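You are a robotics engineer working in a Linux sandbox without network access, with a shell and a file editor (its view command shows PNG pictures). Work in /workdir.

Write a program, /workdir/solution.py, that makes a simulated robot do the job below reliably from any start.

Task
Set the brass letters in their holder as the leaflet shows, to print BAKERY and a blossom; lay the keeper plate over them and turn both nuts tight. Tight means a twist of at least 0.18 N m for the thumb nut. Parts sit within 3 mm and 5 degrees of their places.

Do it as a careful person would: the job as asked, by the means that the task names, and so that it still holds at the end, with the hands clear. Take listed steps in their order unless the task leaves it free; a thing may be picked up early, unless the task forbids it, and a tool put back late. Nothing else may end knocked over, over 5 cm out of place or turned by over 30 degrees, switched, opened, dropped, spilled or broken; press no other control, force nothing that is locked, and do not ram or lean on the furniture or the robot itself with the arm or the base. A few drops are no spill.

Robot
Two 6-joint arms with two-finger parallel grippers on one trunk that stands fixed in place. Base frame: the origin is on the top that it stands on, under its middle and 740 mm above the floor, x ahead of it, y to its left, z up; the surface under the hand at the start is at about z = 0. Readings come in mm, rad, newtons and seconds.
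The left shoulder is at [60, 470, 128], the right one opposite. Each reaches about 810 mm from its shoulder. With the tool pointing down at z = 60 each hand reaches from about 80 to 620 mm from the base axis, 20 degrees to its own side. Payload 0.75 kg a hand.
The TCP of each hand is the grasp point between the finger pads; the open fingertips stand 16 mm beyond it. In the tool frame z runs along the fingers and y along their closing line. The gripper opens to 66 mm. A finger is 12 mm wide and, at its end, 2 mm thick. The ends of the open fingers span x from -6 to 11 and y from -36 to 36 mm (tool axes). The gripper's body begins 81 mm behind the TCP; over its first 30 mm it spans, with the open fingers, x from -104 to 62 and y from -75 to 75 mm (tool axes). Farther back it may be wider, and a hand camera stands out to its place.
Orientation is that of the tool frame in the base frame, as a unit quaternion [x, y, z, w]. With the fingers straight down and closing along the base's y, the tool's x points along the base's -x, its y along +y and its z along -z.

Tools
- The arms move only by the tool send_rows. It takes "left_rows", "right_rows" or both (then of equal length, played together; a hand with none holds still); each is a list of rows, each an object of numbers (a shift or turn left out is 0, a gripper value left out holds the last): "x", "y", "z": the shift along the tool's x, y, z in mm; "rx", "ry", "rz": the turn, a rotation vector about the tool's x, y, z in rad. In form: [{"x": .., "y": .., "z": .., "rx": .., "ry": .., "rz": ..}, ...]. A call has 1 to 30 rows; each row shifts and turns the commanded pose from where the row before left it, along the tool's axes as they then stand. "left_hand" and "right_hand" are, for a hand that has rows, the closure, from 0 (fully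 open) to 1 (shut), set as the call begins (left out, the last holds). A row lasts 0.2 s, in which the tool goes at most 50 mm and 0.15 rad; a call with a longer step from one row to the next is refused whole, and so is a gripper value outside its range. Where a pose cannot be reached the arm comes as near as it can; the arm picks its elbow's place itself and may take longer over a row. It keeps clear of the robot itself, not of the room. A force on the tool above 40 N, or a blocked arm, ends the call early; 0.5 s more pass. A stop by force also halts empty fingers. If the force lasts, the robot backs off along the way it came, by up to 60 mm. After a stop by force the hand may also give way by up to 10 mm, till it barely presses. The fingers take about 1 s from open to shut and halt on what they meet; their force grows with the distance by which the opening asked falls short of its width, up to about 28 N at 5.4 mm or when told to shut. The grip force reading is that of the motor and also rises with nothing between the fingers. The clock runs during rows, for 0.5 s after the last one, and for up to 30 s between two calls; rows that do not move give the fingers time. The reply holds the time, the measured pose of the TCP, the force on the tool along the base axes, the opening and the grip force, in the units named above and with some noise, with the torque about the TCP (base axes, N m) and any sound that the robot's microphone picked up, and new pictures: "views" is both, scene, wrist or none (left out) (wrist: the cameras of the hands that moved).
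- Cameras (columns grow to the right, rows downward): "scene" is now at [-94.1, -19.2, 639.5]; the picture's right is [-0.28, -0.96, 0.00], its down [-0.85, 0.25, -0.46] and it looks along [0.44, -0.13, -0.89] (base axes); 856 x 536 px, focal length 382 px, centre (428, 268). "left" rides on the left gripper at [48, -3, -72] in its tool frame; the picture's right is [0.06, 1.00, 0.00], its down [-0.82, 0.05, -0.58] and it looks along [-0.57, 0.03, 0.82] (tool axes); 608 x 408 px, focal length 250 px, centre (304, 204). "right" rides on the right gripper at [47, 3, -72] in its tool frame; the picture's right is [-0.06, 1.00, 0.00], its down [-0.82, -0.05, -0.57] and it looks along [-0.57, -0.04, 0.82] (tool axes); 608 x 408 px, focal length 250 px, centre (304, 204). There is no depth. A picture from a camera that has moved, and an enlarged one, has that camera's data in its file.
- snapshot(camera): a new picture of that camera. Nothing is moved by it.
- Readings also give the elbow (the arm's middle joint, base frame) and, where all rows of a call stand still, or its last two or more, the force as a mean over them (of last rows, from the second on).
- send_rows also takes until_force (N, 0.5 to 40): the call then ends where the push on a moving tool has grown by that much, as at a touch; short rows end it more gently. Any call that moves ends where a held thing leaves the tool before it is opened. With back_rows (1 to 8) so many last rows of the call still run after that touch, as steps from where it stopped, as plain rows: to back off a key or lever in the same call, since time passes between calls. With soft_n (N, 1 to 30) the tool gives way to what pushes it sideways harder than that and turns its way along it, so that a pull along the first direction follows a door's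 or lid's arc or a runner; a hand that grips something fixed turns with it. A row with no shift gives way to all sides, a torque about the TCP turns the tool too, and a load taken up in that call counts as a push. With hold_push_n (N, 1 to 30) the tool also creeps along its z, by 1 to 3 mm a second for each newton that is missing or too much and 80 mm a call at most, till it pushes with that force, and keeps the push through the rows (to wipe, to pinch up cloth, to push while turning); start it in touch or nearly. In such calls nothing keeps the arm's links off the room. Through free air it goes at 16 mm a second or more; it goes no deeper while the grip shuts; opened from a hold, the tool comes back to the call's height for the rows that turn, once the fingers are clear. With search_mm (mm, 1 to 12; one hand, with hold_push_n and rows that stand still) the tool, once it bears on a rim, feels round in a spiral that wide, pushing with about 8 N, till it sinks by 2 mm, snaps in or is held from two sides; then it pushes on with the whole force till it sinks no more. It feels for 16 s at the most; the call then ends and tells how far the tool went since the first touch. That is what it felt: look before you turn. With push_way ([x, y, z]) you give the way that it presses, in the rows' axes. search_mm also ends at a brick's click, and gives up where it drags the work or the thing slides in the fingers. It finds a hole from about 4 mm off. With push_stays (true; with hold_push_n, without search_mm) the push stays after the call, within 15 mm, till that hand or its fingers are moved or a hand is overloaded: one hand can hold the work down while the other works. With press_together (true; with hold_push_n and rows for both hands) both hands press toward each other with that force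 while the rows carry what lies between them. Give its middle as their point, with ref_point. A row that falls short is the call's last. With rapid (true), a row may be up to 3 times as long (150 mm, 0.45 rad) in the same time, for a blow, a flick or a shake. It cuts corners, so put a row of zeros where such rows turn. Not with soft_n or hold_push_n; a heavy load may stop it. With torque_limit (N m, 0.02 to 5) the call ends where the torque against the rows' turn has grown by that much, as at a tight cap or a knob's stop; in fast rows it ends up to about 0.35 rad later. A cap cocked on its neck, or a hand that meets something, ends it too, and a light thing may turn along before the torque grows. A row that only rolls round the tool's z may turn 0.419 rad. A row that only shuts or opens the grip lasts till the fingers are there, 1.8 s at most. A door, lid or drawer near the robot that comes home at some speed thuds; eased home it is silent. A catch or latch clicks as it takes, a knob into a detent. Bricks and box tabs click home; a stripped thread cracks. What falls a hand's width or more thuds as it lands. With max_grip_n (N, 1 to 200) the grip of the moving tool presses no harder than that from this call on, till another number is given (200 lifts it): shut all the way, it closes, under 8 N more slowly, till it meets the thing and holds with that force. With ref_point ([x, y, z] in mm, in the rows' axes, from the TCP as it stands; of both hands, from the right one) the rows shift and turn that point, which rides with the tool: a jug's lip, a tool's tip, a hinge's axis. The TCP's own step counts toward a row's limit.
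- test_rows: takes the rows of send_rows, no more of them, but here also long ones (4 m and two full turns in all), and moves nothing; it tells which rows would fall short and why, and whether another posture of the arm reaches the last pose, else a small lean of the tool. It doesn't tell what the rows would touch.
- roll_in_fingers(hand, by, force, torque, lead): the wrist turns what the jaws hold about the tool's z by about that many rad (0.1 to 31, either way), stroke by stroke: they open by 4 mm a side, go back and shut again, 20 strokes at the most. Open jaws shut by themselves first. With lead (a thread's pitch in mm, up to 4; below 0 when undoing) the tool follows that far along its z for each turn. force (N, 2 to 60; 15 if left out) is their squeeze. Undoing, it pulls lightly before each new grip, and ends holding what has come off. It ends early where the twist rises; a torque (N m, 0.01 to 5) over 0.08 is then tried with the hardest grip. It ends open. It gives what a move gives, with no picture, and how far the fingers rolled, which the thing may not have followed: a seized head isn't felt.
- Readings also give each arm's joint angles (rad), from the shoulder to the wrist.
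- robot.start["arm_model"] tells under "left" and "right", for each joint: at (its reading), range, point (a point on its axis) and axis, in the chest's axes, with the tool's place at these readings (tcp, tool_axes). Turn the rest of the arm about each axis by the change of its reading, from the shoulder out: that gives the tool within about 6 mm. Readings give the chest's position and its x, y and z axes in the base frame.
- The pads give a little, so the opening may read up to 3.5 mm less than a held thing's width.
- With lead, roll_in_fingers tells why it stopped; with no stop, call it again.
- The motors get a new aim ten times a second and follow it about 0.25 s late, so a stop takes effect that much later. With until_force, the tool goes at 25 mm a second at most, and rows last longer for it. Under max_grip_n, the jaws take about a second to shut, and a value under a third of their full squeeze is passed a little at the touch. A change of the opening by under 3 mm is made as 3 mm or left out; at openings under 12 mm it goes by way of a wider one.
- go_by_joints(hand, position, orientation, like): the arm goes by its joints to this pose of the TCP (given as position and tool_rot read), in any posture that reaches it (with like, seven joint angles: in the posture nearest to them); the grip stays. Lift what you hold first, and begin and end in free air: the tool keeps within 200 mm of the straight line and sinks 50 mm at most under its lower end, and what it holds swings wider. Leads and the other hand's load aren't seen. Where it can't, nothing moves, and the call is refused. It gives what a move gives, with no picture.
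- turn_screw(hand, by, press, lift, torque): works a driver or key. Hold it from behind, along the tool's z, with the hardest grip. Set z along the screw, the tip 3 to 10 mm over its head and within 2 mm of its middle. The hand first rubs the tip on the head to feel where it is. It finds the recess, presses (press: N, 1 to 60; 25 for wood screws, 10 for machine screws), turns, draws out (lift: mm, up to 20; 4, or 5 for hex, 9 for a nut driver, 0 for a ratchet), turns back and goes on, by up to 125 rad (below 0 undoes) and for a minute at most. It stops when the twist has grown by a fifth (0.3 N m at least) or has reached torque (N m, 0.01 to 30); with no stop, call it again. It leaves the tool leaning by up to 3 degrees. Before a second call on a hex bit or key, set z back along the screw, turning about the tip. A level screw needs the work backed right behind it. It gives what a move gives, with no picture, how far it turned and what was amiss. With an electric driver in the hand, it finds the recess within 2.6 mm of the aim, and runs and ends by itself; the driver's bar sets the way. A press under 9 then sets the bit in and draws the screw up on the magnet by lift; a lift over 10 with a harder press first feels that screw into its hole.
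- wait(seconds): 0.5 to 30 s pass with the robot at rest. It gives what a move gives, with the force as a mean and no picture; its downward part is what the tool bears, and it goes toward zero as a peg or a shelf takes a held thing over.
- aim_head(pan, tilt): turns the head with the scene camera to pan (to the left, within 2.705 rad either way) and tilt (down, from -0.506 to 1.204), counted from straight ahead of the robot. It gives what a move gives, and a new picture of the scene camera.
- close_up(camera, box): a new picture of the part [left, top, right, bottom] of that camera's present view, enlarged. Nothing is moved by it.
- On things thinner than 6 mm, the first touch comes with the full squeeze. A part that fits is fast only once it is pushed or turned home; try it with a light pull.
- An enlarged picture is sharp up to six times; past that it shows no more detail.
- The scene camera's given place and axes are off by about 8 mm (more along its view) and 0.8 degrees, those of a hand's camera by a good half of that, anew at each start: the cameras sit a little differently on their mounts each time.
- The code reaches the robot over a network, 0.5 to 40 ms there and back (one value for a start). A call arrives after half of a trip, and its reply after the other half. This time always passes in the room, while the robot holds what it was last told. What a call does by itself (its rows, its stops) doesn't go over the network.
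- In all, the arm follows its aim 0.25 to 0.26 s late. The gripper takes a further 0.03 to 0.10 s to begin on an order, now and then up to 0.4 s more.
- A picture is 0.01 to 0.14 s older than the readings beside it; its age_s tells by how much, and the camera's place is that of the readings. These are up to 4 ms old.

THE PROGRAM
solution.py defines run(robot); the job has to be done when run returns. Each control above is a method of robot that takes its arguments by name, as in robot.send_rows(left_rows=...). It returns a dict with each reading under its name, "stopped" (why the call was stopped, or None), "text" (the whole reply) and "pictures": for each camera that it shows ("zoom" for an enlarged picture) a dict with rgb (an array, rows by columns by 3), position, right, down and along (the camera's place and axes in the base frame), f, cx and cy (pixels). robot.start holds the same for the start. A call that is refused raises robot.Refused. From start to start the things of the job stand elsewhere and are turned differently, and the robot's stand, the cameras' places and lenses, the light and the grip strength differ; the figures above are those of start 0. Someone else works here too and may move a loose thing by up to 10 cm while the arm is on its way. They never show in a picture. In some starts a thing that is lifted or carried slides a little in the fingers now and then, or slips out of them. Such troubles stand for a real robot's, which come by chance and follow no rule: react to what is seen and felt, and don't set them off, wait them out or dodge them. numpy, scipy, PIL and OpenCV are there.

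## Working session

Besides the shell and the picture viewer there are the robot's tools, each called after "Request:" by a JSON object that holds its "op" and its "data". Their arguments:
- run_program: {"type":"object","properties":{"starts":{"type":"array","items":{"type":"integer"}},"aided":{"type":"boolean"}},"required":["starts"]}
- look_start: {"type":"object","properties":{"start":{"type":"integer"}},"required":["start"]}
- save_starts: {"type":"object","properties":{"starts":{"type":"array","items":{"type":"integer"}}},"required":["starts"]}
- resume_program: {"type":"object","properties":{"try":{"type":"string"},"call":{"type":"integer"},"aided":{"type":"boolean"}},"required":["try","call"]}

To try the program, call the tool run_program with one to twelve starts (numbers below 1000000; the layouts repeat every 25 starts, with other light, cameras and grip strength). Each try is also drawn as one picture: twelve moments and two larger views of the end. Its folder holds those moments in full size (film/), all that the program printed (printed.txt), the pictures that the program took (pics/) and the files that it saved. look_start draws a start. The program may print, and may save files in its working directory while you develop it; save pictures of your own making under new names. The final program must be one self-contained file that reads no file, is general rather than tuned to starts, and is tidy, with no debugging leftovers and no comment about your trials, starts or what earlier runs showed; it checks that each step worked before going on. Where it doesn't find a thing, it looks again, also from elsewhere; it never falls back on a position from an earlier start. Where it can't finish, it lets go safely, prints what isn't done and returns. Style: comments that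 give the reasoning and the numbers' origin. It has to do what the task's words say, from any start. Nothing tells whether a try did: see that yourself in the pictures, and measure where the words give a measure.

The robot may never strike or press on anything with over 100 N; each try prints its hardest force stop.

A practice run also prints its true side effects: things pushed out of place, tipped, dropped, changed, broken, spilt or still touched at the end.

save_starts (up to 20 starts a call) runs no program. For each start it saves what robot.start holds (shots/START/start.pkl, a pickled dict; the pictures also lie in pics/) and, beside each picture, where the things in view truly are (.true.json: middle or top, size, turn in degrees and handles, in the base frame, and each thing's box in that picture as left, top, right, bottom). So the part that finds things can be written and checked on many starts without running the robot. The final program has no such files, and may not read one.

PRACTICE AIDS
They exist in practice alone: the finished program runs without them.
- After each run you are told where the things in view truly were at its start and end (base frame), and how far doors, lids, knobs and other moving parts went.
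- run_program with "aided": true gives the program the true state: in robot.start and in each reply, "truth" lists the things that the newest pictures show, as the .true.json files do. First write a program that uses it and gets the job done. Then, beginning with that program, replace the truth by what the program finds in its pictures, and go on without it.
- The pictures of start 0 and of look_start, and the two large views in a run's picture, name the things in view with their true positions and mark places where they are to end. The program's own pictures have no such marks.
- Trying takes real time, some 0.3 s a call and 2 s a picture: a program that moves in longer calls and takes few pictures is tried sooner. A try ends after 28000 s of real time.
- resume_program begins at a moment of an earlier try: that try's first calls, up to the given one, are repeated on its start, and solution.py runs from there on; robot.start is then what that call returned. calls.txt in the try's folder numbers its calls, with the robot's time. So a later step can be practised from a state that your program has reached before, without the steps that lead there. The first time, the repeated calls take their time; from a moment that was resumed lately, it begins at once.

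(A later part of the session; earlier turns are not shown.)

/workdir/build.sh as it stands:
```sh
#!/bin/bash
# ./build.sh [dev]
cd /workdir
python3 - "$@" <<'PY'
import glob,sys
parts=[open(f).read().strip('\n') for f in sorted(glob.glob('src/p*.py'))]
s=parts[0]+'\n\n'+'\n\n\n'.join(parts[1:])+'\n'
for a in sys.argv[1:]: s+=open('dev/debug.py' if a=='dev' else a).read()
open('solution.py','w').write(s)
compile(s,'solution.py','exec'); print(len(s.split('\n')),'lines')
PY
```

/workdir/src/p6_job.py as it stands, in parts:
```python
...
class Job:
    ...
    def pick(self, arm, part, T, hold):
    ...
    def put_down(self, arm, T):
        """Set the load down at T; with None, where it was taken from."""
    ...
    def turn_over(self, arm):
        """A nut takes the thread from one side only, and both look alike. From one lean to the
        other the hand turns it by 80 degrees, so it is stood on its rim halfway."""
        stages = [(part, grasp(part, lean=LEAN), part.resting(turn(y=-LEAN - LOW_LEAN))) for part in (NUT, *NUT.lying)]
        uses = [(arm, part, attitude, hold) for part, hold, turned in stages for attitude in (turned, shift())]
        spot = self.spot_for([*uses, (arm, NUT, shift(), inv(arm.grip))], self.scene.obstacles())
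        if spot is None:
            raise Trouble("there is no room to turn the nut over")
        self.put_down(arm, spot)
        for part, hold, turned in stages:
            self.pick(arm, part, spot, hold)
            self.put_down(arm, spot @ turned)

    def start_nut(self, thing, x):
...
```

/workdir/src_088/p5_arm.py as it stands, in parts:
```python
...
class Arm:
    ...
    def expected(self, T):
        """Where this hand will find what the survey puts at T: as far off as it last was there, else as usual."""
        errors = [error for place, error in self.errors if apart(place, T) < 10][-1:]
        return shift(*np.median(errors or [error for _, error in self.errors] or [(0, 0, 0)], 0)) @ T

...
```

```bash
cd /workdir && cat src/p3_parts.py src/p4_scene.py
```

```text
# ---------------------------------------------------------------------------
# The parts, measured from enlarged pictures. Origins: middle of the underside;
# of the holder, the middle of its top. A set block has the holder's axes.
# ---------------------------------------------------------------------------

# Block width, and the glyph's outlines as seen from above (x right, y up).
GLYPHS = {
    "B": (18.0, "-6.76,-5.78 -7.3,-4.61 -7.5,-3.33 -7.4,-2.01 -6.76,-0.78 -6.03,-0.2 -5.14,0.2 -3.58,0.59 "
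          "-5.29,1.76 -6.12,3.04 -6.27,4.31 -6.17,5.24 -5.63,6.42 -4.61,7.2 -2.84,7.74 0,7.84 "
          "7.45,7.84 7.45,6.86 5.49,6.47 5.49,-6.47 7.45,-6.86 7.45,-7.84 -1.76,-7.84 -3.87,-7.5 "
          "-5.59,-6.81 ; -2.5,-6.03 -1.37,-6.42 1.67,-6.42 1.67,-0.24 -1.47,-0.24 -2.94,-1.03 "
          "-3.48,-2.5 -3.43,-4.07 -3.14,-5.19 ; -1.47,1.62 -0.49,1.27 1.67,1.27 1.67,6.42 "
          "-0.78,6.42 -1.57,6.03 -2.06,5.39 -2.3,3.92 -2.01,2.21"),
    "A": (19.85, "-8.38,-7.84 -8.38,-6.86 -7.2,-6.52 -1.71,7.84 1.71,7.84 7.2,-6.52 8.38,-6.86 8.38,-7.84 "
          "3.58,-7.84 3.58,-6.86 5.54,-6.52 4.12,-2.65 -1.67,-2.65 -3.14,-6.52 -1.42,-6.86 "
          "-1.42,-7.84 ; -1.23,-1.27 3.63,-1.27 1.18,5.34"),
    "K": (21.2, "-9.02,-7.84 -9.02,-6.86 -7.5,-6.47 -0.73,2.11 -5.83,6.47 -7.74,6.86 -7.74,7.84 "
          "-2.25,7.84 -2.25,6.86 -3.53,6.52 3.28,0.49 3.28,6.47 1.27,6.86 1.27,7.84 9.02,7.84 "
          "9.02,6.86 7.06,6.47 7.06,-6.47 9.02,-6.86 9.02,-7.84 1.08,-7.84 1.08,-6.86 3.28,-6.47 "
          "3.28,-1.52 2.01,-0.39 -3.77,-7.84"),
    "E": (17.45, "-7.06,-7.84 -7.2,-3.23 -5.93,-3.23 -5.24,-6.22 1.42,-6.37 1.42,-0.59 -2.5,-0.59 "
          "-2.89,-2.35 -4.12,-2.35 -4.12,2.65 -2.89,2.65 -2.5,0.93 1.42,0.93 1.42,6.42 -4.56,6.32 "
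          "-5,3.72 -6.17,3.72 -6.17,7.84 7.2,7.84 7.2,6.86 5.24,6.47 5.24,-6.47 7.2,-6.86 7.2,-7.84"),
    "R": (20.1, "8.38,-7.84 0.73,-7.84 0.73,-6.86 2.74,-6.47 2.74,-1.27 0.93,-1.27 -3.43,-7.84 "
          "-8.57,-7.84 -8.57,-6.86 -6.86,-6.47 -2.84,-0.98 -4.8,0.2 -5.63,1.76 -5.83,2.99 "
          "-5.78,4.46 -5.39,5.54 -4.66,6.42 -3.23,7.25 -0.78,7.84 8.57,7.84 8.57,6.86 6.62,6.47 "
          "6.62,-6.47 8.38,-6.86 ; -0.88,0.49 0.29,0.2 2.74,0.2 2.74,6.42 0.59,6.42 -0.39,6.27 "
          "-1.32,5.83 -1.76,5.24 -2.01,4.41 -2.06,2.69 -1.71,1.32"),
    "Y": (19.7, "-4.56,-7.84 -4.56,-6.86 -2.06,-6.47 -2.06,-1.76 -6.57,6.52 -8.33,6.86 -8.33,7.84 "
          "-2.79,7.84 -2.79,6.86 -4.66,6.52 -1.27,0.29 2.16,6.52 0.15,6.86 0.15,7.84 8.33,7.84 "
          "8.33,6.86 6.52,6.52 1.81,-1.76 1.81,-6.47 4.31,-6.86 4.31,-7.84"),
    "P": (16.7, "-1.62,-7.84 -1.62,-6.86 0.98,-6.47 0.98,-1.81 -2.89,-1.62 -4.46,-1.13 -5.59,-0.34 "
          "-6.37,0.73 -6.81,2.3 -6.81,4.02 -6.32,5.68 -5,6.96 -2.84,7.69 -0.69,7.84 6.81,7.84 "
          "6.81,6.86 4.8,6.47 4.8,-6.47 6.62,-6.86 6.62,-7.84 ; 0.98,-0.34 0.98,6.42 -0.54,6.42 "
          "-1.67,6.08 -2.35,5.54 -2.74,4.66 -2.89,2.55 -2.6,1.03 -1.91,0.2 -1.08,-0.2"),
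    "F": (16.4, "-1.86,-7.84 -1.86,-6.86 0.88,-6.47 0.88,-0.98 -3.04,-0.98 -3.43,-2.74 -4.66,-2.74 "
          "-4.66,2.25 -3.43,2.25 -3.04,0.54 0.88,0.54 0.88,6.42 -5.05,6.32 -5.49,3.72 -6.66,3.72 "
          "-6.66,7.84 6.66,7.84 6.66,6.86 4.7,6.47 4.7,-6.47 6.66,-6.86 6.66,-7.84"),
}
FOOT, BODY = 14.0, 10.6                 # half lengths of a block's foot and body
FOOT_TOP, FACE, RELIEF = 7.2, 21.0, 23.0  # heights of foot, body and glyph
HOLDER_TOP = 21.0                       # above the table
POCKET, DEPTH = (68.95, 14.55), 7.3      # half sides, inside a chamfer of 1 mm
STUD, STUD_TOP = 102.65, 13.1            # the M6 studs stand at x = +-STUD
PLATE, WINDOW, THICK = (117.6, 24.0), (70.0, 11.8), 5.0  # the keeper
RAIL = (PLATE[1] + WINDOW[1]) / 2       # the middle of the strips beside its window
LEDGE, CLEAT = 6.0, 14.0                # heights of the wooden jig round the holder
REST_TOP = 14.0                         # the keeper waits on a wooden rest
NUT_RADIUS, NUT_TOP = 13.05, 10.5


class Part:
    """half: half sides; grip: half widths along x and y where fingers take it; tips: how
    low their tips go; mark: the outline to search for; edges: all that is fitted."""

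    def __init__(self, name, half, top, grip, tips, mark, more=()):
        self.name, self.half, self.top, self.grip, self.tips, self.mark = name, half, top, grip, tips, mark
        self.edges = np.concatenate([mark, *more])
        self.body = np.r_[oblong(*half), oblong(*half, top)]
        self.round, self.period = False, 360  # it is the same after a turn by so many degrees
        self.spins, self.handles = range(0, 360, 15), [(0,) * 6]  # how and where it may be taken
        self.spread = [6, 6, 6, 0.05, 0.05, 0.05]  # of a fit in a hand's picture
        self.play = 3.3                 # how far the opening may be from its width: the pads give
        self.solids = [self.body]       # convex pieces that hide what lies behind
        self.tipped, self.lying = 0, []  # see make_lying()

    def resting(self, T):
        """The turn T, shifted so that the part touches the table over the origin."""
        corners = carry(T, np.concatenate(self.solids))
        return shift(*-corners.mean(0)[:2], -corners[:, 2].min()) @ T


def make_lying(block, edges, spin, angle, next_angle):
    """A block or nut as it lies when spun and then tipped about y, with its top toward +x.
    A turn back by part.tipped brings it to its next stable attitude, at next_angle."""
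    T = block.resting(turn(y=angle) @ turn(z=spin))
    solids = [carry(T, solid) for solid in block.solids]
    *half, top = np.abs(np.concatenate(solids)).max(0)
    part = Part(block.name, half, top, half, 5.0, placed(T, edges))
    part.solids, part.spread, part.tipped = solids, block.spread, angle - next_angle
    part.play = 9                       # it is held by its foot or by its body
    return part


def make_block(name, width, loops):
    w = width / 2
    more = [edge(oblong(w, BODY, FACE), ANY, 0.7), edge(oblong(w, FOOT), ANY, 0.7, -UP)]
    for s in (1, -1):
        end, ledge = (0, s, 0), (0, s, 0.3)
        lines = [([(-w, s * y, z), (w, s * y, z)], facing) for y, z, facing in
                 ((FOOT, 0, end), (FOOT, FOOT_TOP, ledge), (BODY, FOOT_TOP, end), (BODY, FACE, end))]
        lines += [([(s * w, -y, z), (s * w, y, z)], (s, 0, 0)) for y, z in ((FOOT, 0), (BODY, FACE))]
        for x in (w, -w):
            a, b, c, d = ((x, s * y, z) for y, z in ((FOOT, 0), (FOOT, FOOT_TOP), (BODY, FOOT_TOP), (BODY, FACE)))
            lines += [([a, b, c, d], (x, 0, 0)), ([a, b], end), ([c, d], end)]
        more += [edge(line, ANY, 0.7, facing, closed=False) for line, facing in lines]
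    mark = np.concatenate([edge(loop, BRIGHT, 0.5) for loop in loops])
    # The fingertips stay 3 mm over its foot, so that they clear the holder.
    part = Part(name, (w, FOOT), RELIEF, (w, BODY), FOOT_TOP + 3.3, mark, more)
    tiers = (w, FOOT, 0, FOOT_TOP), (w, BODY, FOOT_TOP, FACE), (w - 1.5, 8, FACE, RELIEF)
    part.solids = [np.r_[oblong(x, y, low), oblong(x, y, high)] for x, y, low, high in tiers]
    # Dropped, it may land on a side, on an end (drooping, as the foot is longer) or on its glyph.
    side = np.pi / 2
    end = side + np.arctan2(FOOT - BODY, FACE - FOOT_TOP)
    part.lying = [make_lying(part, np.concatenate(more)[::2], *how)
                  for how in ((0, side, 0), (side, end, 0), (side, np.pi, end))]
    return part


def make_holder():
    a, b = POCKET
    more = [edge(oblong(a + 1, b + 1), ANY, 1.0)]
    for z, rise in ((-1, 0.5), (-DEPTH, 0)):
        corners = oblong(a, b, z)
        for k, inward in enumerate(((1, 0), (0, -1), (-1, 0), (0, 1))):
            more.append(edge(corners[[k, (k + 1) % 4]], ANY, 1.0, (*inward, rise), closed=False))
    more += [edge(oval(2.05, 2.05, STUD_TOP) + (x, 0, 0), ANY, 0.5) for x in (STUD, -STUD)]
    # Its room is that of the wooden jig round it.
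    return Part("holder", (143, 38), 0, None, None, edge(oblong(PLATE[0], 26.2), GREY_ON_WOOD, 1.5), more)


def make_keeper():
    mark = np.r_[edge(oblong(*PLATE, THICK), BLUE_BLACK, 1.5), edge(oblong(*WINDOW, THICK)[::-1], BLUE_BLACK, 1.5)]
    part = Part("keeper", PLATE, THICK, PLATE, -2.0, mark)
    # Its walls are black too: where one faces the camera, the outline is that wall's lower edge.
    upper, lower = mark.copy(), placed(shift(z=-THICK), mark)
    wall = np.cross(UP, mark[:, 1])
    upper[:, 3], lower[:, 3] = 0.15 * UP - wall, 0.15 * UP + wall
    holes = [edge(oval(4.05, 4.05, THICK) + (x, 0, 0), ANY, 0.7) for x in (STUD, -STUD)]
    part.edges = np.concatenate([upper, lower, *holes])
    part.spread[3] = 1e-4               # so narrow that its roll hardly shows
    # If it lies close beside something, it is taken off its middle, or by one rail through the window;
    # on the table with higher fingertips; if it leans, with a hand that leans less.
    part.period, part.spins = 180, (0, 180)
    part.handles = list(itertools.product((0, -25, 25, -50, 50), (0, -RAIL, RAIL), (0, 3), (0, -0.2, 0.2), [0], [0]))
    rail, end = oblong(PLATE[0], (PLATE[1] - WINDOW[1]) / 2), oblong((PLATE[0] - WINDOW[0]) / 2, PLATE[1])
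    part.solids = [np.r_[piece, piece + (0, 0, THICK)] + s * (np.array([*PLATE, 0]) - piece.max(0))
                   for piece in (rail, end) for s in (1, -1)]
    return part


def make_nut(kind):
    mark = np.r_[edge(oval(NUT_RADIUS, NUT_RADIUS, NUT_TOP, 24), kind, 1.1),
                 edge(oval(3.3, 3.3, NUT_TOP)[::-1], kind, 0.6)]
    part = Part("nut", (13, 13), NUT_TOP, (13, 13), 3.5, mark)
    part.edges[:, 2] = ANY              # its polished top may mirror the black hand
    part.round, part.period, part.solids = True, 15, [np.r_[oval(13, 13), oval(13, 13, NUT_TOP)]]
    part.spread = [6, 6, 6, 0.02, 0.02, 1e-4]
    part.lying = [make_lying(part, part.edges, 0, np.pi / 2, 0)]  # on its rim
    return part


def make_lump():
    """Any block or nut that lies askew, and so is taken unseen: it is from 10 to 36 mm wide."""
    part = Part("fallen part", (14, 14), 26, (18, 18), 4.0, np.zeros((0, 4, 3)))
    part.round, part.period, part.play = True, 15, 27
    # If it leans on something, the fingers take it higher up, or a little off its middle.
    part.handles = [(x, 0, z, 0, 0, 0) for x in (0, -4, 4) for z in (0, 4, 8, 12, 18)]
    return part


BLOCKS = {name: make_block(name, width, [[[*map(float, p.split(",")), RELIEF] for p in loop.split()]
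                                         for loop in text.split(";")])
          for name, (width, text) in GLYPHS.items()}
BLOCKS["blossom"] = make_block("blossom", 20.2, [oval(1.69, 1.69, RELIEF)] + [
    carry(turn(z=k * np.pi / 3) @ shift(5.47), oval(3.04, 2.04, RELIEF)) for k in range(6)])
BLOCKS["blossom"].period = 180
HOLDER, KEEPER, LUMP = make_holder(), make_keeper(), make_lump()
KEEPER_OUTLINE = KEEPER.edges.copy()    # for the head camera, which sees it flat black
KEEPER.edges[:, 2] = ANY                # seen from a hand, at a slant, it may mirror something bright
# Its long edges fit the holder's as well; this outline gives the short ones more weight.
KEEPER_ENDS = KEEPER.edges[(np.abs(KEEPER.edges[:, 1, 0]) < 0.99) | (np.arange(len(KEEPER.edges)) % 4 == 0)]
NUT, SET_NUT = make_nut(GREY_ON_TABLE), make_nut(BRIGHT)  # on the table, and on the black keeper
STUD_TIP = np.r_[edge(oval(2.05, 2.05, STUD_TOP), ANY, 0.3), edge(oval(3, 3, STUD_TOP - 0.95), ANY, 0.3)]

# The leaflet sets the type mirrored: seen from the robot the glyphs stand
# upright and run from B on the right (the holder's +x) to the blossom on the left.
LINE = [BLOCKS[name] for name in ("B", "A", "K", "E", "R", "Y", "blossom")]


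# ---------------------------------------------------------------------------
# The survey with the head camera
# ---------------------------------------------------------------------------

class Trouble(Exception):
    """A check failed: let go safely, look at the table again and carry on."""


class Shortfall(Trouble):
    """A pose was out of the arm's reach."""


class Link:
    """The robot, with its newest readings."""

    def __init__(self, robot):
        self.robot, self.readings = robot, dict(robot.start)

    def call(self, name, **arguments):
        reply = getattr(self.robot, name)(**arguments)
        self.readings.update(reply)
        return reply

    def close_up(self, camera, whole, point, zoom):
        """An enlarged view round a point; whole is that camera's plain view."""
        full = np.array([whole.width, whole.height])
        corner = np.clip(whole.project(point) - full / zoom / 2, 0, full - full / zoom)
        box = [float(v) for v in (*corner, *(corner + full / zoom))]
        return View(self.call("close_up", camera=camera, box=box)["pictures"]["zoom"], whole.T)


class Thing:
    """Something loose: its part (None if unknown), its pose, and where its blob showed."""

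    def __init__(self, part, T, blob):
        self.part, self.T, self.blob = part, T, blob


# The robot's own base plates and mast foot, by which the camera's mounting is corrected.
RIM = np.array([(-55, 415.5, 0), (-28, 415.5, 0), (18, 369.4, 0), (104, 369.4, 0), (166, 432.8, 0), (166, 520, 0)])
PLATES = np.r_[edge(RIM[::-1], DARK, 3, closed=False), edge(RIM * (1, -1, 1), DARK, 3, closed=False)]
MAST_FOOT = edge(oval(50, 50, 41, 32)[np.arange(-10, 11)], GREY_ON_TABLE, 3, closed=False)
LEAFLET = 210, 141                      # half sides; it leans back by 20 degrees from its lower edge
LEAFLET_FACE = turn(x=np.radians(70)) @ shift(y=LEAFLET[1])
LEAFLET_FOOT = edge([(LEAFLET[0], 0, 0), (-LEAFLET[0], 0, 0)], BRIGHT, 3, closed=False)
HEAD_POSES = [(-0.05, 1.2), (0.6, 1.2), (-0.7, 1.2), (0.0, 0.9)]  # the first shows the whole table
ACROSS = turn(z=-np.pi / 2)             # x to the robot's right, y ahead
LEVEL = [10, 10, 1e-3, 1e-5, 1e-5, 0.1]  # spread of a fit for what lies flat at a known height


def fan(half_angle, step):
    return np.radians(np.arange(-half_angle, half_angle + step / 2, step))


def slot(seated, part):
    """Where the next block belongs in the holder: hard against its neighbour."""
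    end = seated[-1][1][0, 3] - seated[-1][0].half[0] if seated else POCKET[0]
    return shift(end - part.half[0], 0, -DEPTH)


class Scene:
    def __init__(self, link):
        self.link = link
        self.view = self.correction = self.holder = self.leaflet = self.rest = self.keeper = self.cover = None
        self.loose, self.seated, self.nuts, self.covered = [], [], {}, False
        self.clutter = None             # blobs that were unknown from the start, such as a table leg
        self.vain = []                  # blobs that a hand went for since it last got hold of something
        self.firsts, self.earlier = {}, None  # the first picture of each state of the work, and of the present one

    def look(self, pan, tilt):
        self.view = View(self.link.call("aim_head", pan=pan, tilt=tilt)["pictures"]["scene"])
        if self.correction is None:
            self.correction = self.calibrate(self.view)
        self.view.T = self.view.T @ self.correction

    def survey(self):
        for head in HEAD_POSES:
            self.look(*head)
            if self.find_holder() and self.find_keeper():
                self.inspect_holder()
                state = len(self.seated), self.covered, len(self.nuts)
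                self.earlier = self.firsts.setdefault(state, (self.view.log, self.view.T))
                return self.find_loose()
        raise Trouble("the holder or its keeper is not in sight")

    @staticmethod
    def calibrate(view):
        # The plates are 740 mm apart, so an error in the camera's height has to be searched for too.
        guesses = [search(view, PLATES, shift(z=z), 35, 0.4, fan(3, 0.5))[0] for z in range(-50, 51, 10)]
        # Fitted in the camera's own axes, in which its mounting errors are given.
        edges, spread = placed(inv(view.T), np.r_[PLATES, MAST_FOOT]), [8, 8, 12, 0.015, 0.015, 0.015]
        T, quality = best_fit(view, edges, [T @ view.T for T in guesses], spread, 6, prior=view.T)
        if quality < 0.6:
            raise Trouble("the robot's base is not in sight")
        return inv(T) @ view.T

    def zoom(self, T, zoom):
        return self.link.close_up("scene", self.view, T[:3, 3], zoom)

    def seen_at(self, T, z):
        """Where the thing is that shows at T, if its height is z."""
        return pose(self.view.at_height(self.view.project(T[:3, 3]), z), T[:3, :3])

    def find_holder(self):
        if self.holder is None:
            middle = shift(250, -60) @ ACROSS
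            self.leaflet = search(self.view, LEAFLET_FOOT, middle @ shift(y=150), (260, 150), 0.4, fan(35, 1))[0]
            holder, score = search(self.view, HOLDER.mark, raised(middle, HOLDER_TOP), (260, 220), 0.4, fan(88, 2))
            self.holder = holder if score > 0.5 else None
        return self.holder is not None

    def find_keeper(self):
        # If it fell and leans, it shows narrower or wider. The search stops short of the leaflet's pictures of it.
        marks = [placed(np.diag([1, width, 1, 1]), KEEPER.mark) for width in (1, 0.8, 0.6, 1.12)]
        start = shift(215, -60, REST_TOP) @ ACROSS
        T, score = best([search(self.view, mark, start, (330, 170), 0.4, fan(88, 2)) for mark in marks])
        if score < 0.4:
            return False
        view = self.zoom(T, 1600 / self.view.f)
        T = search(view, KEEPER.mark, T, 12, 1.2, fan(3, 0.5))[0]
        # It lies on the table, its rest, the holder or the blocks. Its length in the picture tells which.
        heights = 0, REST_TOP, HOLDER_TOP, HOLDER_TOP - DEPTH + RELIEF
        self.keeper = best_fit(view, KEEPER_OUTLINE, [self.seen_at(T, z) for z in heights], LEVEL, 1.5)[0]
        if self.rest is None:
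            self.rest = self.keeper
        return True

    def place_keeper(self, T):
        """T tells how the keeper leans, but a hand saw it, which is some millimetres and degrees off."""
        view = self.zoom(T, 1600 / self.view.f)
        found = search(view, KEEPER.mark, T, 14, 1.2, fan(8, 0.5))[0]
        self.keeper = fit(view, KEEPER_OUTLINE, self.seen_at(found, T[2, 3]), [10, 10, 2, 1e-5, 1e-5, 0.1], 1.5)[0]

    def inspect_holder(self):
        """Which blocks are set, and whether keeper and nuts are on."""
        view = self.zoom(self.holder, 1600 / self.view.f)  # takes in some 350 mm
        self.holder = fit(view, HOLDER.mark, self.holder, LEVEL, 3)[0]
        self.covered = False
        if abs(carry(inv(self.holder), self.keeper[:3, 3])[1]) > 45 or apart(self.keeper, self.holder) > 200:
            self.holder = fit(view, HOLDER.edges, self.holder, LEVEL, 0.7)[0]
        else:
            # A keeper that rides on the blocks would show 5 mm too far ahead.
            keeper = fit(view, KEEPER_OUTLINE, self.seen_at(self.keeper, HOLDER_TOP), LEVEL, 3)[0]
            if norm(carry(keeper, KEEPER.body) - carry(self.holder, KEEPER.body), axis=1).max() < 3:
                self.keeper, self.cover, self.covered = keeper, inv(self.holder) @ keeper, True
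            elif len(self.seated) == len(LINE):
                self.nuts = {}
                return                  # it hides the row
        self.seated = []
        for part in LINE:
            T, score = search(view, part.mark, self.holder @ slot(self.seated, part), (6, 4), 2, fan(4, 2))
            T = inv(self.holder) @ fit(view, part.mark, T, LEVEL, 0.5)[0]
            # The camera looks in at a slant, so a block that stands proud shows too far ahead.
            if score < 0.65 or abs(T[1, 3]) > 1.6:
                break
            self.seated.append((part, T))
        self.nuts = {}
        for x in (STUD, -STUD) if self.covered else ():
            # Slide the outline up the stud to the height at which it fits best.
            T, score = best(search(view, SET_NUT.mark, self.holder @ shift(x, 0, z), 1.5, 2, [0])
                            for z in range(4, 16, 2))
            if score > 0.55:
                self.nuts[x] = fit(view, SET_NUT.mark, T, [0.05, 0.05, 5, 1e-5, 1e-5, 1e-5], 0.7,
                                   prior=self.holder @ shift(x, 0, THICK))[0]

    def blobs(self, masks):
        """Places where one of the masks holds something of a block's size."""
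        plane, half, scale = shift(185, -70, 10), (300, 560), 0.5
        flat = self.view.flat(np.dstack(masks).astype(np.float32), plane, half, scale)
        spot = (cv2.GaussianBlur(flat, (0, 0), 6 * scale) - cv2.GaussianBlur(flat, (0, 0), 18 * scale)).max(2)
        peaks = (spot == cv2.dilate(spot, np.ones((13, 13)))) & (spot > 0.38)
        # A peak on the border is something large that is cut off there.
        return [shift(*(plane[:2, 3] + (at[::-1] + 1) / scale - half)) for at in np.argwhere(peaks[1:-1, 1:-1])]

    def colours(self):
        """Masks of what hasn't the table's hue, and of brass, which lacks blue even more than wood does."""
        hue = cv2.GaussianBlur(self.view.log[..., [0, 2]] - self.view.log[..., [1]], (0, 0), 0.8)
        hue -= np.median(self.view.flat(hue, shift(180), (180, 330), 0.2).reshape(-1, 2), 0)
        return np.array([norm(hue, axis=2) > 0.2, hue[..., 1] < -0.33])

    def table_blobs(self):
        known = [carry(self.holder, np.r_[oblong(*HOLDER.half, -HOLDER_TOP), oblong(*HOLDER.half, -10)]),
                 carry(self.keeper, KEEPER.body), carry(self.rest, oblong(75, 28, -5)),
                 carry(self.leaflet @ LEAFLET_FACE, oblong(*LEAFLET))]
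        return self.blobs(self.colours() & (self.view.cover(known) == 0))

    def fresh_blobs(self):
        """What has turned up since this step began. The grain changes the log by some 0.03."""
        change = np.abs(cv2.GaussianBlur(self.view.log - self.view.turned(*self.earlier), (0, 0), 0.8)).max(2)
        masks = self.colours() & (change > 0.12)
        return [self.middle(blob, masks.any(0).astype(np.float32)) for blob in self.blobs(masks)]

    def middle(self, blob, mask):
        """A large blob has its peak somewhere near its rim: go from there to its centre."""
        for _ in range(3):
            moments = cv2.moments(self.view.flat(mask, raised(blob, 10), (18, 18), 1) + 1e-6)
            blob = blob @ shift(*np.array([moments["m10"], moments["m01"]]) / moments["m00"] - 18)
        return blob

    def find_loose(self):
        before, self.loose = self.loose, []
        for blob in self.table_blobs():
            same = [thing for thing in before if apart(thing.blob, blob) < 5]
            self.loose.append(same[0] if same else Thing(*self.identify(blob), blob))
        if self.clutter is None:
            self.clutter = [thing.blob for thing in self.loose if thing.part is None]

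    def identify(self, blob):
        view = self.zoom(blob @ shift(z=10), 6)
        T, score = search(view, NUT.mark, blob, 14, 2, [0])
        if score > 0.5:
            return NUT, fit(view, NUT.edges, T, LEVEL, 0.7)[0]
        found = [(*search(view, part.mark, blob, 14, 2, fan(177, 6)), part) for part in BLOCKS.values()]
        # Weighted by length, or F would fit on every E and P on every R.
        T, score, part = max(found, key=lambda f: f[1] * np.sqrt(len(f[2].mark)))
        # The blossom looks the same every 60 degrees; its block doesn't.
        spins = fan(60, 60) if part is BLOCKS["blossom"] else [0]
        T, quality = best_fit(view, part.edges, [T @ turn(z=a) for a in spins], LEVEL, 0.7)
        return (part, T) if score > 0.7 and quality > 0.6 else (None, blob)

    def identify_tipped(self, blob, block):
        view = self.zoom(blob @ shift(z=10), 6)
        guesses = [blob @ shift(x, y) @ turn(z=a) for x in (-4, 0, 4) for y in (-4, 0, 4) for a in fan(170, 20)]
        spread = [4, 4, 1e-3, 1e-5, 1e-5, 0.2]
        T, quality, part = best((*best_fit(view, part.edges, guesses, spread, 2), part) for part in block.lying)
        return (part, T) if quality > 0.6 else (None, blob)

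    def grounds(self, blob):
        """Where the thing may be that makes this blob, highest first: on keeper, holder, jig or table."""
        jig, plate = raised(self.holder, (LEDGE + CLEAT) / 2 - HOLDER_TOP), (PLATE[0], 30)
        places = [blob]
        for top, half in ((jig, HOLDER.half), (self.holder, plate), (self.keeper @ shift(z=THICK), plate)):
            T = raised(self.seen_at(raised(blob, 10), top[2, 3] + 10), -10)
            if (np.abs(carry(inv(top), T[:3, 3]))[:2] < half).all():
                # One grasp covers heights that differ by less than 7 mm.
                places = [T] + [other for other in places if other[2, 3] < T[2, 3] - 7]
        return places

    def find_fallen(self, wanted):
        """It may lie tipped over or on something. If no outline fits, it is the likeliest unknown thing."""
        def besides(blobs, others):
            return [blob for blob in blobs if all(apart(blob, other) > 12 for other in others)]

        def tries(blob):
            return len(self.vain) - len(besides(self.vain, [blob]))

        def doubt(thing):
            # A keeper that was only jolted makes new blobs too, and its corner looks like a block's.
            share = self.view.flat(brass, raised(thing.blob, 10), (10, 10), 0.5).mean()
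            return ((share if wanted is NUT else -share) + 0.5 * (thing.part is LUMP) + 0.3 * tries(thing.blob)
                    + apart(thing.blob, self.holder) / 2000)

        blobs = besides(self.fresh_blobs(), [thing.blob for thing in self.loose if thing.part is not None])
        blobs += besides([thing.blob for thing in self.loose if thing.part is None], blobs)
        brass, found = self.colours()[1].astype(np.float32), []
        for blob in besides(blobs, self.clutter):
            places = self.grounds(blob)
            part, T = self.identify(places[0])
            if part is None and wanted.lying:
                part, T = self.identify_tipped(T, wanted)
            if part is wanted or part in wanted.lying:
                found.append(Thing(part, T, blob))
            # Nothing is carried beyond the shoulders.
            elif part is None and abs(T[1, 3]) < 500 and besides([T], self.nuts.values()):
                # The picture doesn't tell how high it lies, so each vain try is followed by a lower one.
                found.append(Thing(LUMP, places[tries(blob) % len(places)], blob))
        return min(found, key=doubt, default=None)

    def seek(self, wanted):
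        """Look again from other sides."""
        for head in HEAD_POSES[1:]:
            self.look(*head)
            for blob in self.table_blobs():
                part, T = self.identify(blob)
                if part is wanted:
                    return Thing(part, T, blob)
        return None

    def find(self, part, count=1):
        """One of so many like parts that should be loose. One that fell comes first: it may be in the way."""
        found = [thing for thing in self.loose if thing.part is part]
        stray = self.find_fallen(part) if len(found) < count else None
        if not found and (stray is None or stray.part is LUMP):
            stray = self.seek(part) or stray
        if not found and stray is None:
            raise Trouble(f"the {part.name} is not in sight")
        return stray or min(found, key=lambda thing: thing.T[1, 3])

    def obstacles(self, keeper=True):
        """Boxes (pose of the middle, half sides) with the room to be left round each."""
        boxes = [(shift(z=350), (0, 0, 350), 33 + 6), (shift(), (0, 0, 0), 66)]  # the mast and its foot
        boxes += [(shift(*shoulder[:2], 60), (0, 0, 60), 85) for shoulder in SHOULDERS.values()]
        boxes.append((self.leaflet @ LEAFLET_FACE @ shift(z=-100), (*LEAFLET, 100), 15))  # with all behind it
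        # The jig: a board, with cleats in the middle and at both ends.
        jig = raised(self.holder, -HOLDER_TOP)
        boxes.append((jig, (*HOLDER.half, LEDGE), 3))
        boxes += [(jig @ shift(x), (20, HOLDER.half[1], CLEAT), 3) for x in (0, 112, -112)]
        boxes.append((self.holder @ shift(z=-10), (PLATE[0], 26, 10), 2))
        boxes += [(self.holder @ shift(x), (4, 4, STUD_TOP), 2) for x in (STUD, -STUD)]
        boxes += [(T, (*NUT.half, NUT_TOP), 2) for T in self.nuts.values()]
        boxes += [(self.holder @ T, (*part.half, part.top), 2) for part, T in self.seated]
        # The rest: two bars, joined by a low strip.
        boxes += [(self.rest @ shift(x, 0, -7), (7, 28, 7), 3) for x in (68, -68)]
        boxes.append((self.rest @ shift(z=-11.5), (68, 10, 2.5), 2))
        if keeper:
            boxes.append((self.keeper, (*PLATE, THICK), 3))
        for thing in self.loose:
            part = thing.part or LUMP
            boxes.append((thing.T, (*part.half, part.top), 2))
        return boxes
```

```bash
cd /workdir && python3 - <<'PY'
p='src/p6_job.py'
s=open(p).read()
old="""            self.pick(arm, part, spot, hold)
            self.put_down(arm, spot @ turned)
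"""
new="""            self.pick(arm, part, arm.expected(spot), hold)
            self.put_down(arm, spot @ turned)
"""
assert s.count(old)==1
open(p,'w').write(s.replace(old,new))
PY
sed -n 275,312p src/p6_job.py; cat src/p2_vision.py; cat /tmp/early.py; cat rim.sh; cat rl.sh
```

```text
            holder = search(view, np.concatenate(glyphs), holder, 18, 1.5, fan(6, 1))[0]
        elif first:
            holder = search(view, HOLDER.mark[HOLDER.mark[:, 0, 0] > 40], holder, 18, 0.8, fan(6, 1))[0]
            holder = fit(view, HOLDER.mark, holder, TILTED, 2.5, hidden)[0]
        edges = placed(self.scene.cover, KEEPER.edges) if self.scene.covered else HOLDER.edges
        edges = edges[view.shows(carry(holder, edges[:, 0]))]
        behind = view.cover([carry(holder @ T, solid) for part, T in seated for solid in part.solids])
        edges = edges[behind[tuple(view.project(carry(holder, edges[:, 0]))[:, ::-1].astype(int).T)] == 0]
        # The arm's tilt error hardly changes over a short way, and one picture tells it only to a degree.
        spread, slack = (TILTED, 2) if first else ([3, 3, 3, 0.003, 0.003, 0.02], 1.2)
        # Only the pocket's end and a stud tell an empty holder's place lengthwise; the load may have hidden them.
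        guesses = [holder @ shift(x) for x in ((0,) if seated or first else (0, -3, 3, -6, 6))]
        holder, quality = best_fit(view, np.concatenate([edges, *glyphs]), guesses, spread, slack, hidden)
        if quality < 0.4:
            raise Trouble("the hand's camera doesn't make out the holder")
        return arm.level(holder, heading(self.scene.holder))

    def observe(self, arm, holder, first=False, down=False):
        """Load and holder from one picture, so that the arm's errors drop out."""
        view = arm.look(carry(arm.tool, (14, 0, 20)), 1.0 if first else 2.0)
        self.check_grip(arm, None if first else view, down)
        return self.sight_holder(arm, view, holder, first)

    def approach(self, arm, place):
        """Carry the load to this place in the holder's axes; returns the holder as the hand sees it."""
        goal = raised(self.scene.holder @ place @ inv(arm.grip), 6 * self.variant)
        self.travel(arm, raised(goal, 10))
        arm.settle(goal)
        return self.observe(arm, self.scene.holder, True)

    def align(self, arm, holder, place, tolerance):
        """Correct until all corners of the load are within the tolerance (along, across) of this place."""
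        corners = arm.load.body
        for _ in range(8):
            arm.settle(holder @ place @ inv(arm.grip))
            holder = self.observe(arm, holder)
            if (np.abs(carry(inv(holder @ place) @ arm.held, corners) - corners)[:, :2] < tolerance).all():
                break
# ---------------------------------------------------------------------------
# Seeing: outlines of known size are searched for and then fitted to edges
# ---------------------------------------------------------------------------

# Kinds of edge: weights on the slope of log(red, green, blue) that give a
# positive sum on the way out of the outline. Logs make it blind to exposure.
BRIGHT = (-0.2, -0.35, -0.45)   # polished glyph, or paper, on a darker ground
DARK = (0.2, 0.6, 0.2)          # black part on a lighter ground
BLUE_BLACK = (0.1, 0.9, -0.6)   # the keeper, told from its own shadow by colour
GREY_ON_WOOD = (0.8, 0.0, -0.8)  # by colour alone, so shadows don't count
GREY_ON_TABLE = (-0.8, 0.9, -0.3)
ANY = (0.0, 0.0, 0.0)           # facets that may be lighter or darker


class View:
    """A picture with its camera's pose T (x right, y down, z along)."""

    def __init__(self, picture, T=None):
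        self.rgb = np.asarray(picture["rgb"])
        self.height, self.width = self.rgb.shape[:2]
        u, _, vt = np.linalg.svd(np.array([picture[k] for k in ("right", "down", "along")], float).T)
        self.T = pose(picture["position"], u @ vt) if T is None else T
        self.f = float(picture["f"])
        self.centre = np.array([picture["cx"], picture["cy"]], float) - 0.5
        self.log = np.log(self.rgb.astype(np.float32) + 8)
        soft = cv2.GaussianBlur(self.rgb.astype(np.float32) + 8, (0, 0), 1.0)
        self.light = soft.mean(2)
        # Scaled so that a sharp edge reads about as its step in log brightness.
        self.slopes = [cv2.Sobel(soft, -1, *way) / soft * (2.5 / 8) for way in ((1, 0), (0, 1))]

    def project(self, points):
        q = (np.asarray(points, float) - self.T[:3, 3]) @ self.T[:3, :3]
        return self.centre + self.f * q[..., :2] / np.maximum(q[..., 2:], 1.0)

    def at_height(self, pixel, z):
        """Where a pixel's ray meets the level z."""
        ray = self.T[:3, :3] @ np.r_[(np.asarray(pixel) - self.centre) / self.f, 1]
        return self.T[:3, 3] + ray * (z - self.T[2, 3]) / ray[2]

    def shows(self, points, border=3):
        uv = self.project(points)
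        return ((uv > border) & (uv < np.array([self.width, self.height]) - 1 - border)).all(-1)

    def flat(self, image, T, half, scale):
        """The image as seen square onto T's x-y plane, at scale px per mm; 0 outside."""
        x, y = (np.arange(-round(h * scale), round(h * scale) + 1) / scale for h in half)
        grid = np.stack([*np.meshgrid(x, y), np.zeros((len(y), len(x)))], -1)
        uv = self.project(carry(T, grid)).astype(np.float32)
        return cv2.remap(image, uv[..., 0], uv[..., 1], cv2.INTER_LINEAR)

    def turned(self, image, T):
        """An image that this camera took at the pose T, a slight turn away, as it would show now."""
        K = np.array([(self.f, 0, self.centre[0]), (0, self.f, self.centre[1]), (0, 0, 1)])
        return cv2.warpPerspective(image, K @ self.T[:3, :3].T @ T[:3, :3] @ inv(K), (self.width, self.height))

    def cover(self, bodies):
        """Mask of the pixels behind these convex bodies, with a small rim."""
        mask = np.zeros((self.height, self.width), np.uint8)
        for body in bodies:
            hull = cv2.convexHull(np.clip(self.project(body), -2e4, 2e4).astype(np.int32))
            cv2.fillConvexPoly(mask, hull, 1)
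        return cv2.dilate(mask, np.ones((7, 7)))


def edge(corners, kind, step, facing=UP, closed=True):
    """Samples of a clockwise outline, one row each: place, direction, kind and
    the normal of the face that has to look at the camera for it to show."""
    corners = np.asarray(corners, float)
    rows = []
    for a, b in zip(corners, np.roll(corners, -1, 0) if closed else corners[1:]):
        n = max(1, round(norm(b - a) / step))
        rows += [[a + (b - a) * (k + 0.5) / n, (b - a) / norm(b - a), kind, facing] for k in range(n)]
    return np.array(rows, float)


def placed(T, edges):
    out = edges @ T[:3, :3].T
    out[:, 0] += T[:3, 3]
    out[:, 2] = edges[:, 2]
    return out


def search(view, mark, T, reach, scale, angles):
    """Slide and turn a level outline of one kind within reach of the pose T.
    Returns the best pose and its mean agreement with the picture (1 at most)."""
    size = norm(mark[:, 0, :2], axis=1).max() + 2 / scale
    half = np.ceil((np.broadcast_to(reach, 2) + size) * scale) / scale
    plane = T @ shift(z=mark[0, 0, 2])
    image = view.log @ mark[0, 2].astype(np.float32)
    image = cv2.pyrDown(view.flat(image, plane, half, 2 * scale))
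    slope = np.dstack([cv2.Sobel(image, -1, 1, 0), cv2.Sobel(image, -1, 0, 1)]) / 8
    # Every clear edge counts alike; soft shading (under 0.06 a pixel) hardly counts.
    slope /= np.sqrt((slope ** 2).sum(2, keepdims=True) + 0.06 ** 2)
    slope *= cv2.erode(view.flat(np.ones(view.rgb.shape[:2], np.uint8), plane, half, scale), np.ones((5, 5)))[..., None]
    r = int(size * scale)
    found = []
    for angle in angles:
        spin = turn(z=angle)
        cells = np.round(carry(spin, mark[:, 0])[:, :2] * scale).astype(int) + r
        template = np.zeros((2 * r + 1, 2 * r + 1, 2), np.float32)
        np.add.at(template, (cells[:, 1], cells[:, 0]), carry(spin, np.cross(UP, mark[:, 1]))[:, :2])
        _, score, _, at = cv2.minMaxLoc(cv2.matchTemplate(slope, template, cv2.TM_CCORR))
        found.append((T @ shift(*((np.array(at) + r) / scale - half)) @ spin, score / len(mark)))
    return best(found)


def crossings(view, edges, T, reach, hidden):
    """For the samples that are in sight: the picture's edges along their normals."""
    E = placed(T, edges)
    ray = E[:, 0] - view.T[:3, 3]
    uv = view.project(E[:, 0])
    way = view.project(E[:, 0] + 0.05 * E[:, 1]) - uv
    normal = np.stack([way[:, 1], -way[:, 0]], 1) / (norm(way, axis=1)[:, None] + 1e-9)
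    seen = view.shows(E[:, 0]) & (norm(way, axis=1) * norm(ray, axis=1) > 0.012 * view.f)
    seen &= (E[:, 3] * ray).sum(1) <= -0.12 * norm(ray, axis=1) * norm(E[:, 3], axis=1)
    if hidden is not None:
        seen[seen] = hidden[tuple(uv[seen, ::-1].astype(int).T)] == 0
    if seen.sum() < 12:
        return None
    uv, normal, kind = uv[seen], normal[seen], edges[seen, 2][:, None]
    steps = np.arange(-reach, reach + 0.1, 0.5)
    probe = (uv[:, None] + steps[:, None] * normal[:, None]).astype(np.float32)
    gx, gy, light = (cv2.remap(g, probe[..., 0], probe[..., 1], cv2.INTER_CUBIC) for g in (*view.slopes, view.light))
    nx, ny = normal.T[..., None, None]
    across, along = (np.where(kind.any(2), (g * kind).sum(2), np.sqrt((g ** 2).mean(2)))
                     for g in (gx * nx + gy * ny, gy * nx - gx * ny))
    # The place comes from the plain slope: that of the log would make bright things too large.
    a, b, c = ((across * light)[:, k:k + len(steps) - 2] for k in range(3))
    across, along = across[:, 1:-1], along[:, 1:-1]
    peak = (b > a) & (b >= c) & (across > 0.02)
    at = steps[1:-1] + peak * 0.25 * (a - c) / np.minimum(a - 2 * b + c, -1e-9)
    strength = peak * across ** 2 / (across ** 2 + 0.1 ** 2 + 4 * along ** 2)
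    return edges[seen, 0], uv, normal, at, strength


def fit(view, edges, T, spread, slack, hidden=None, prior=None):
    """Refine the pose T, which may be off by slack mm. spread: how far the truth
    may lie from the prior pose, for three shifts and three turns in its own axes.
    Returns the pose and the share of the samples in sight that lie on an edge."""
    prior = T if prior is None else prior
    stiffness = np.diag(1 / np.array(spread, float) ** 2)
    sigma = max(1.0, slack * view.f / np.median(norm(carry(T, edges[:, 0]) - view.T[:3, 3], axis=1)))
    while True:
        found = crossings(view, edges, T, np.ceil(2.5 * sigma + 1), hidden)
        if found is None:
            return T, 0.0
        points, uv, normal, at, strength = found
        J = np.stack([((view.project(carry(T @ nudge(1e-4 * e), points)) - uv) * normal).sum(1) * 1e4
                      for e in np.eye(6)], 1)
        off = inv(prior) @ T
        pull = stiffness @ np.r_[off[:3, 3], rotvec(off)]
        step = np.zeros(6)
        for _ in range(4):
            likely = strength * np.exp(-0.5 * ((at - (J @ step)[:, None]) / sigma) ** 2)
            pick = np.arange(len(at)), likely.argmax(1)
            JW = J.T * likely[pick] / (2 * sigma) ** 2
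            step = np.linalg.solve(JW @ J + stiffness, JW @ at[pick] - pull)
        T = T @ nudge(step)
        if sigma <= 0.7:
            hits = (strength * (np.abs(at - (J @ step)[:, None]) < 1.3)).max(1) > 0.25
            return T, float(hits.mean())
        sigma = max(0.7, sigma * 0.65)


def best(found):
    """Of some (pose, score, ...), the one that scores highest."""
    return max(found, key=lambda one: one[1])


def best_fit(view, edges, guesses, *arguments, **options):
    return best(fit(view, edges, T, *arguments, **options) for T in guesses)

import base64
def _early(s, r, *a):
    if not s.firsts:
        v=View(_P); s.firsts[(7,True,0)]=(v.log, v.T @ s.correction); s.rest=shift(275.5,-214,14)@turn(z=np.radians(-93))
_wrap(Scene,"look",_early)
#!/bin/bash
echo "
DROPS=[]; WATCH=[]; SEED=$1; NDROPS=$2; KINDS=$3; WHAT='$4'" > /tmp/drops.py; ./build.sh dev dev/inj.py dev/rim.py /tmp/drops.py
#!/bin/bash
for d in runs/$1*; do echo $d; grep -E "TRUTH|NUT DROP|PICK|TROUBLE|opening 0" $d/log.txt | grep -v "TROUBLE dropped" | sed -E 's/ +/ /g; s/ tilt\[[^]]*\]//; s/\.0([],;])/\1/g; s/ t[0-9]+\]/]/; s/opening 0.0 -> /w/; s/ r\[ ?-?0\. -?0\. -?0\. ?\]//' | cut -c1-120; done
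```

```bash
cd /workdir && ls runs | tail -30; df -h /workdir | tail -1
```

```text
088_start176
088_start177
088_start178
088_start179
088_start180
088_start181
088_start182
088_start183
088_start184
089_start185
089_start186
089_start188
089_start189
089_start190
089_start191
089_start192
089_start193
089_start194
089_start195
089_start196
089_start197
090_start194
091_start194
092_start185
092_start188
092_start189
092_start190
092_start192
092_start196
093_start194
/dev/vda        252G   30G   52G  37% /
```

```bash
cd /workdir && ./build.sh && awk 'length>120{print FILENAME": "FNR}' solution.py; python3 -m pyflakes solution.py 2>&1 | head; grep -n -i -E "start [0-9]|trial|debug|run [0-9]|earlier run|open\(|print\(" solution.py; rm -rf src_094; cp -r src src_094; cp solution.py /tmp/clean_094.py; md5sum solution.py
```

```text
1654 lines
python3.13: No module named pyflakes
1636:                    return print("Done.")
1640:                print(f"Trying again: {trouble}.")
1649:        print("Not done: " + ", ".join(self.undone()))
a231bf494579f54e0e94be9934b0d6cd  solution.py
```

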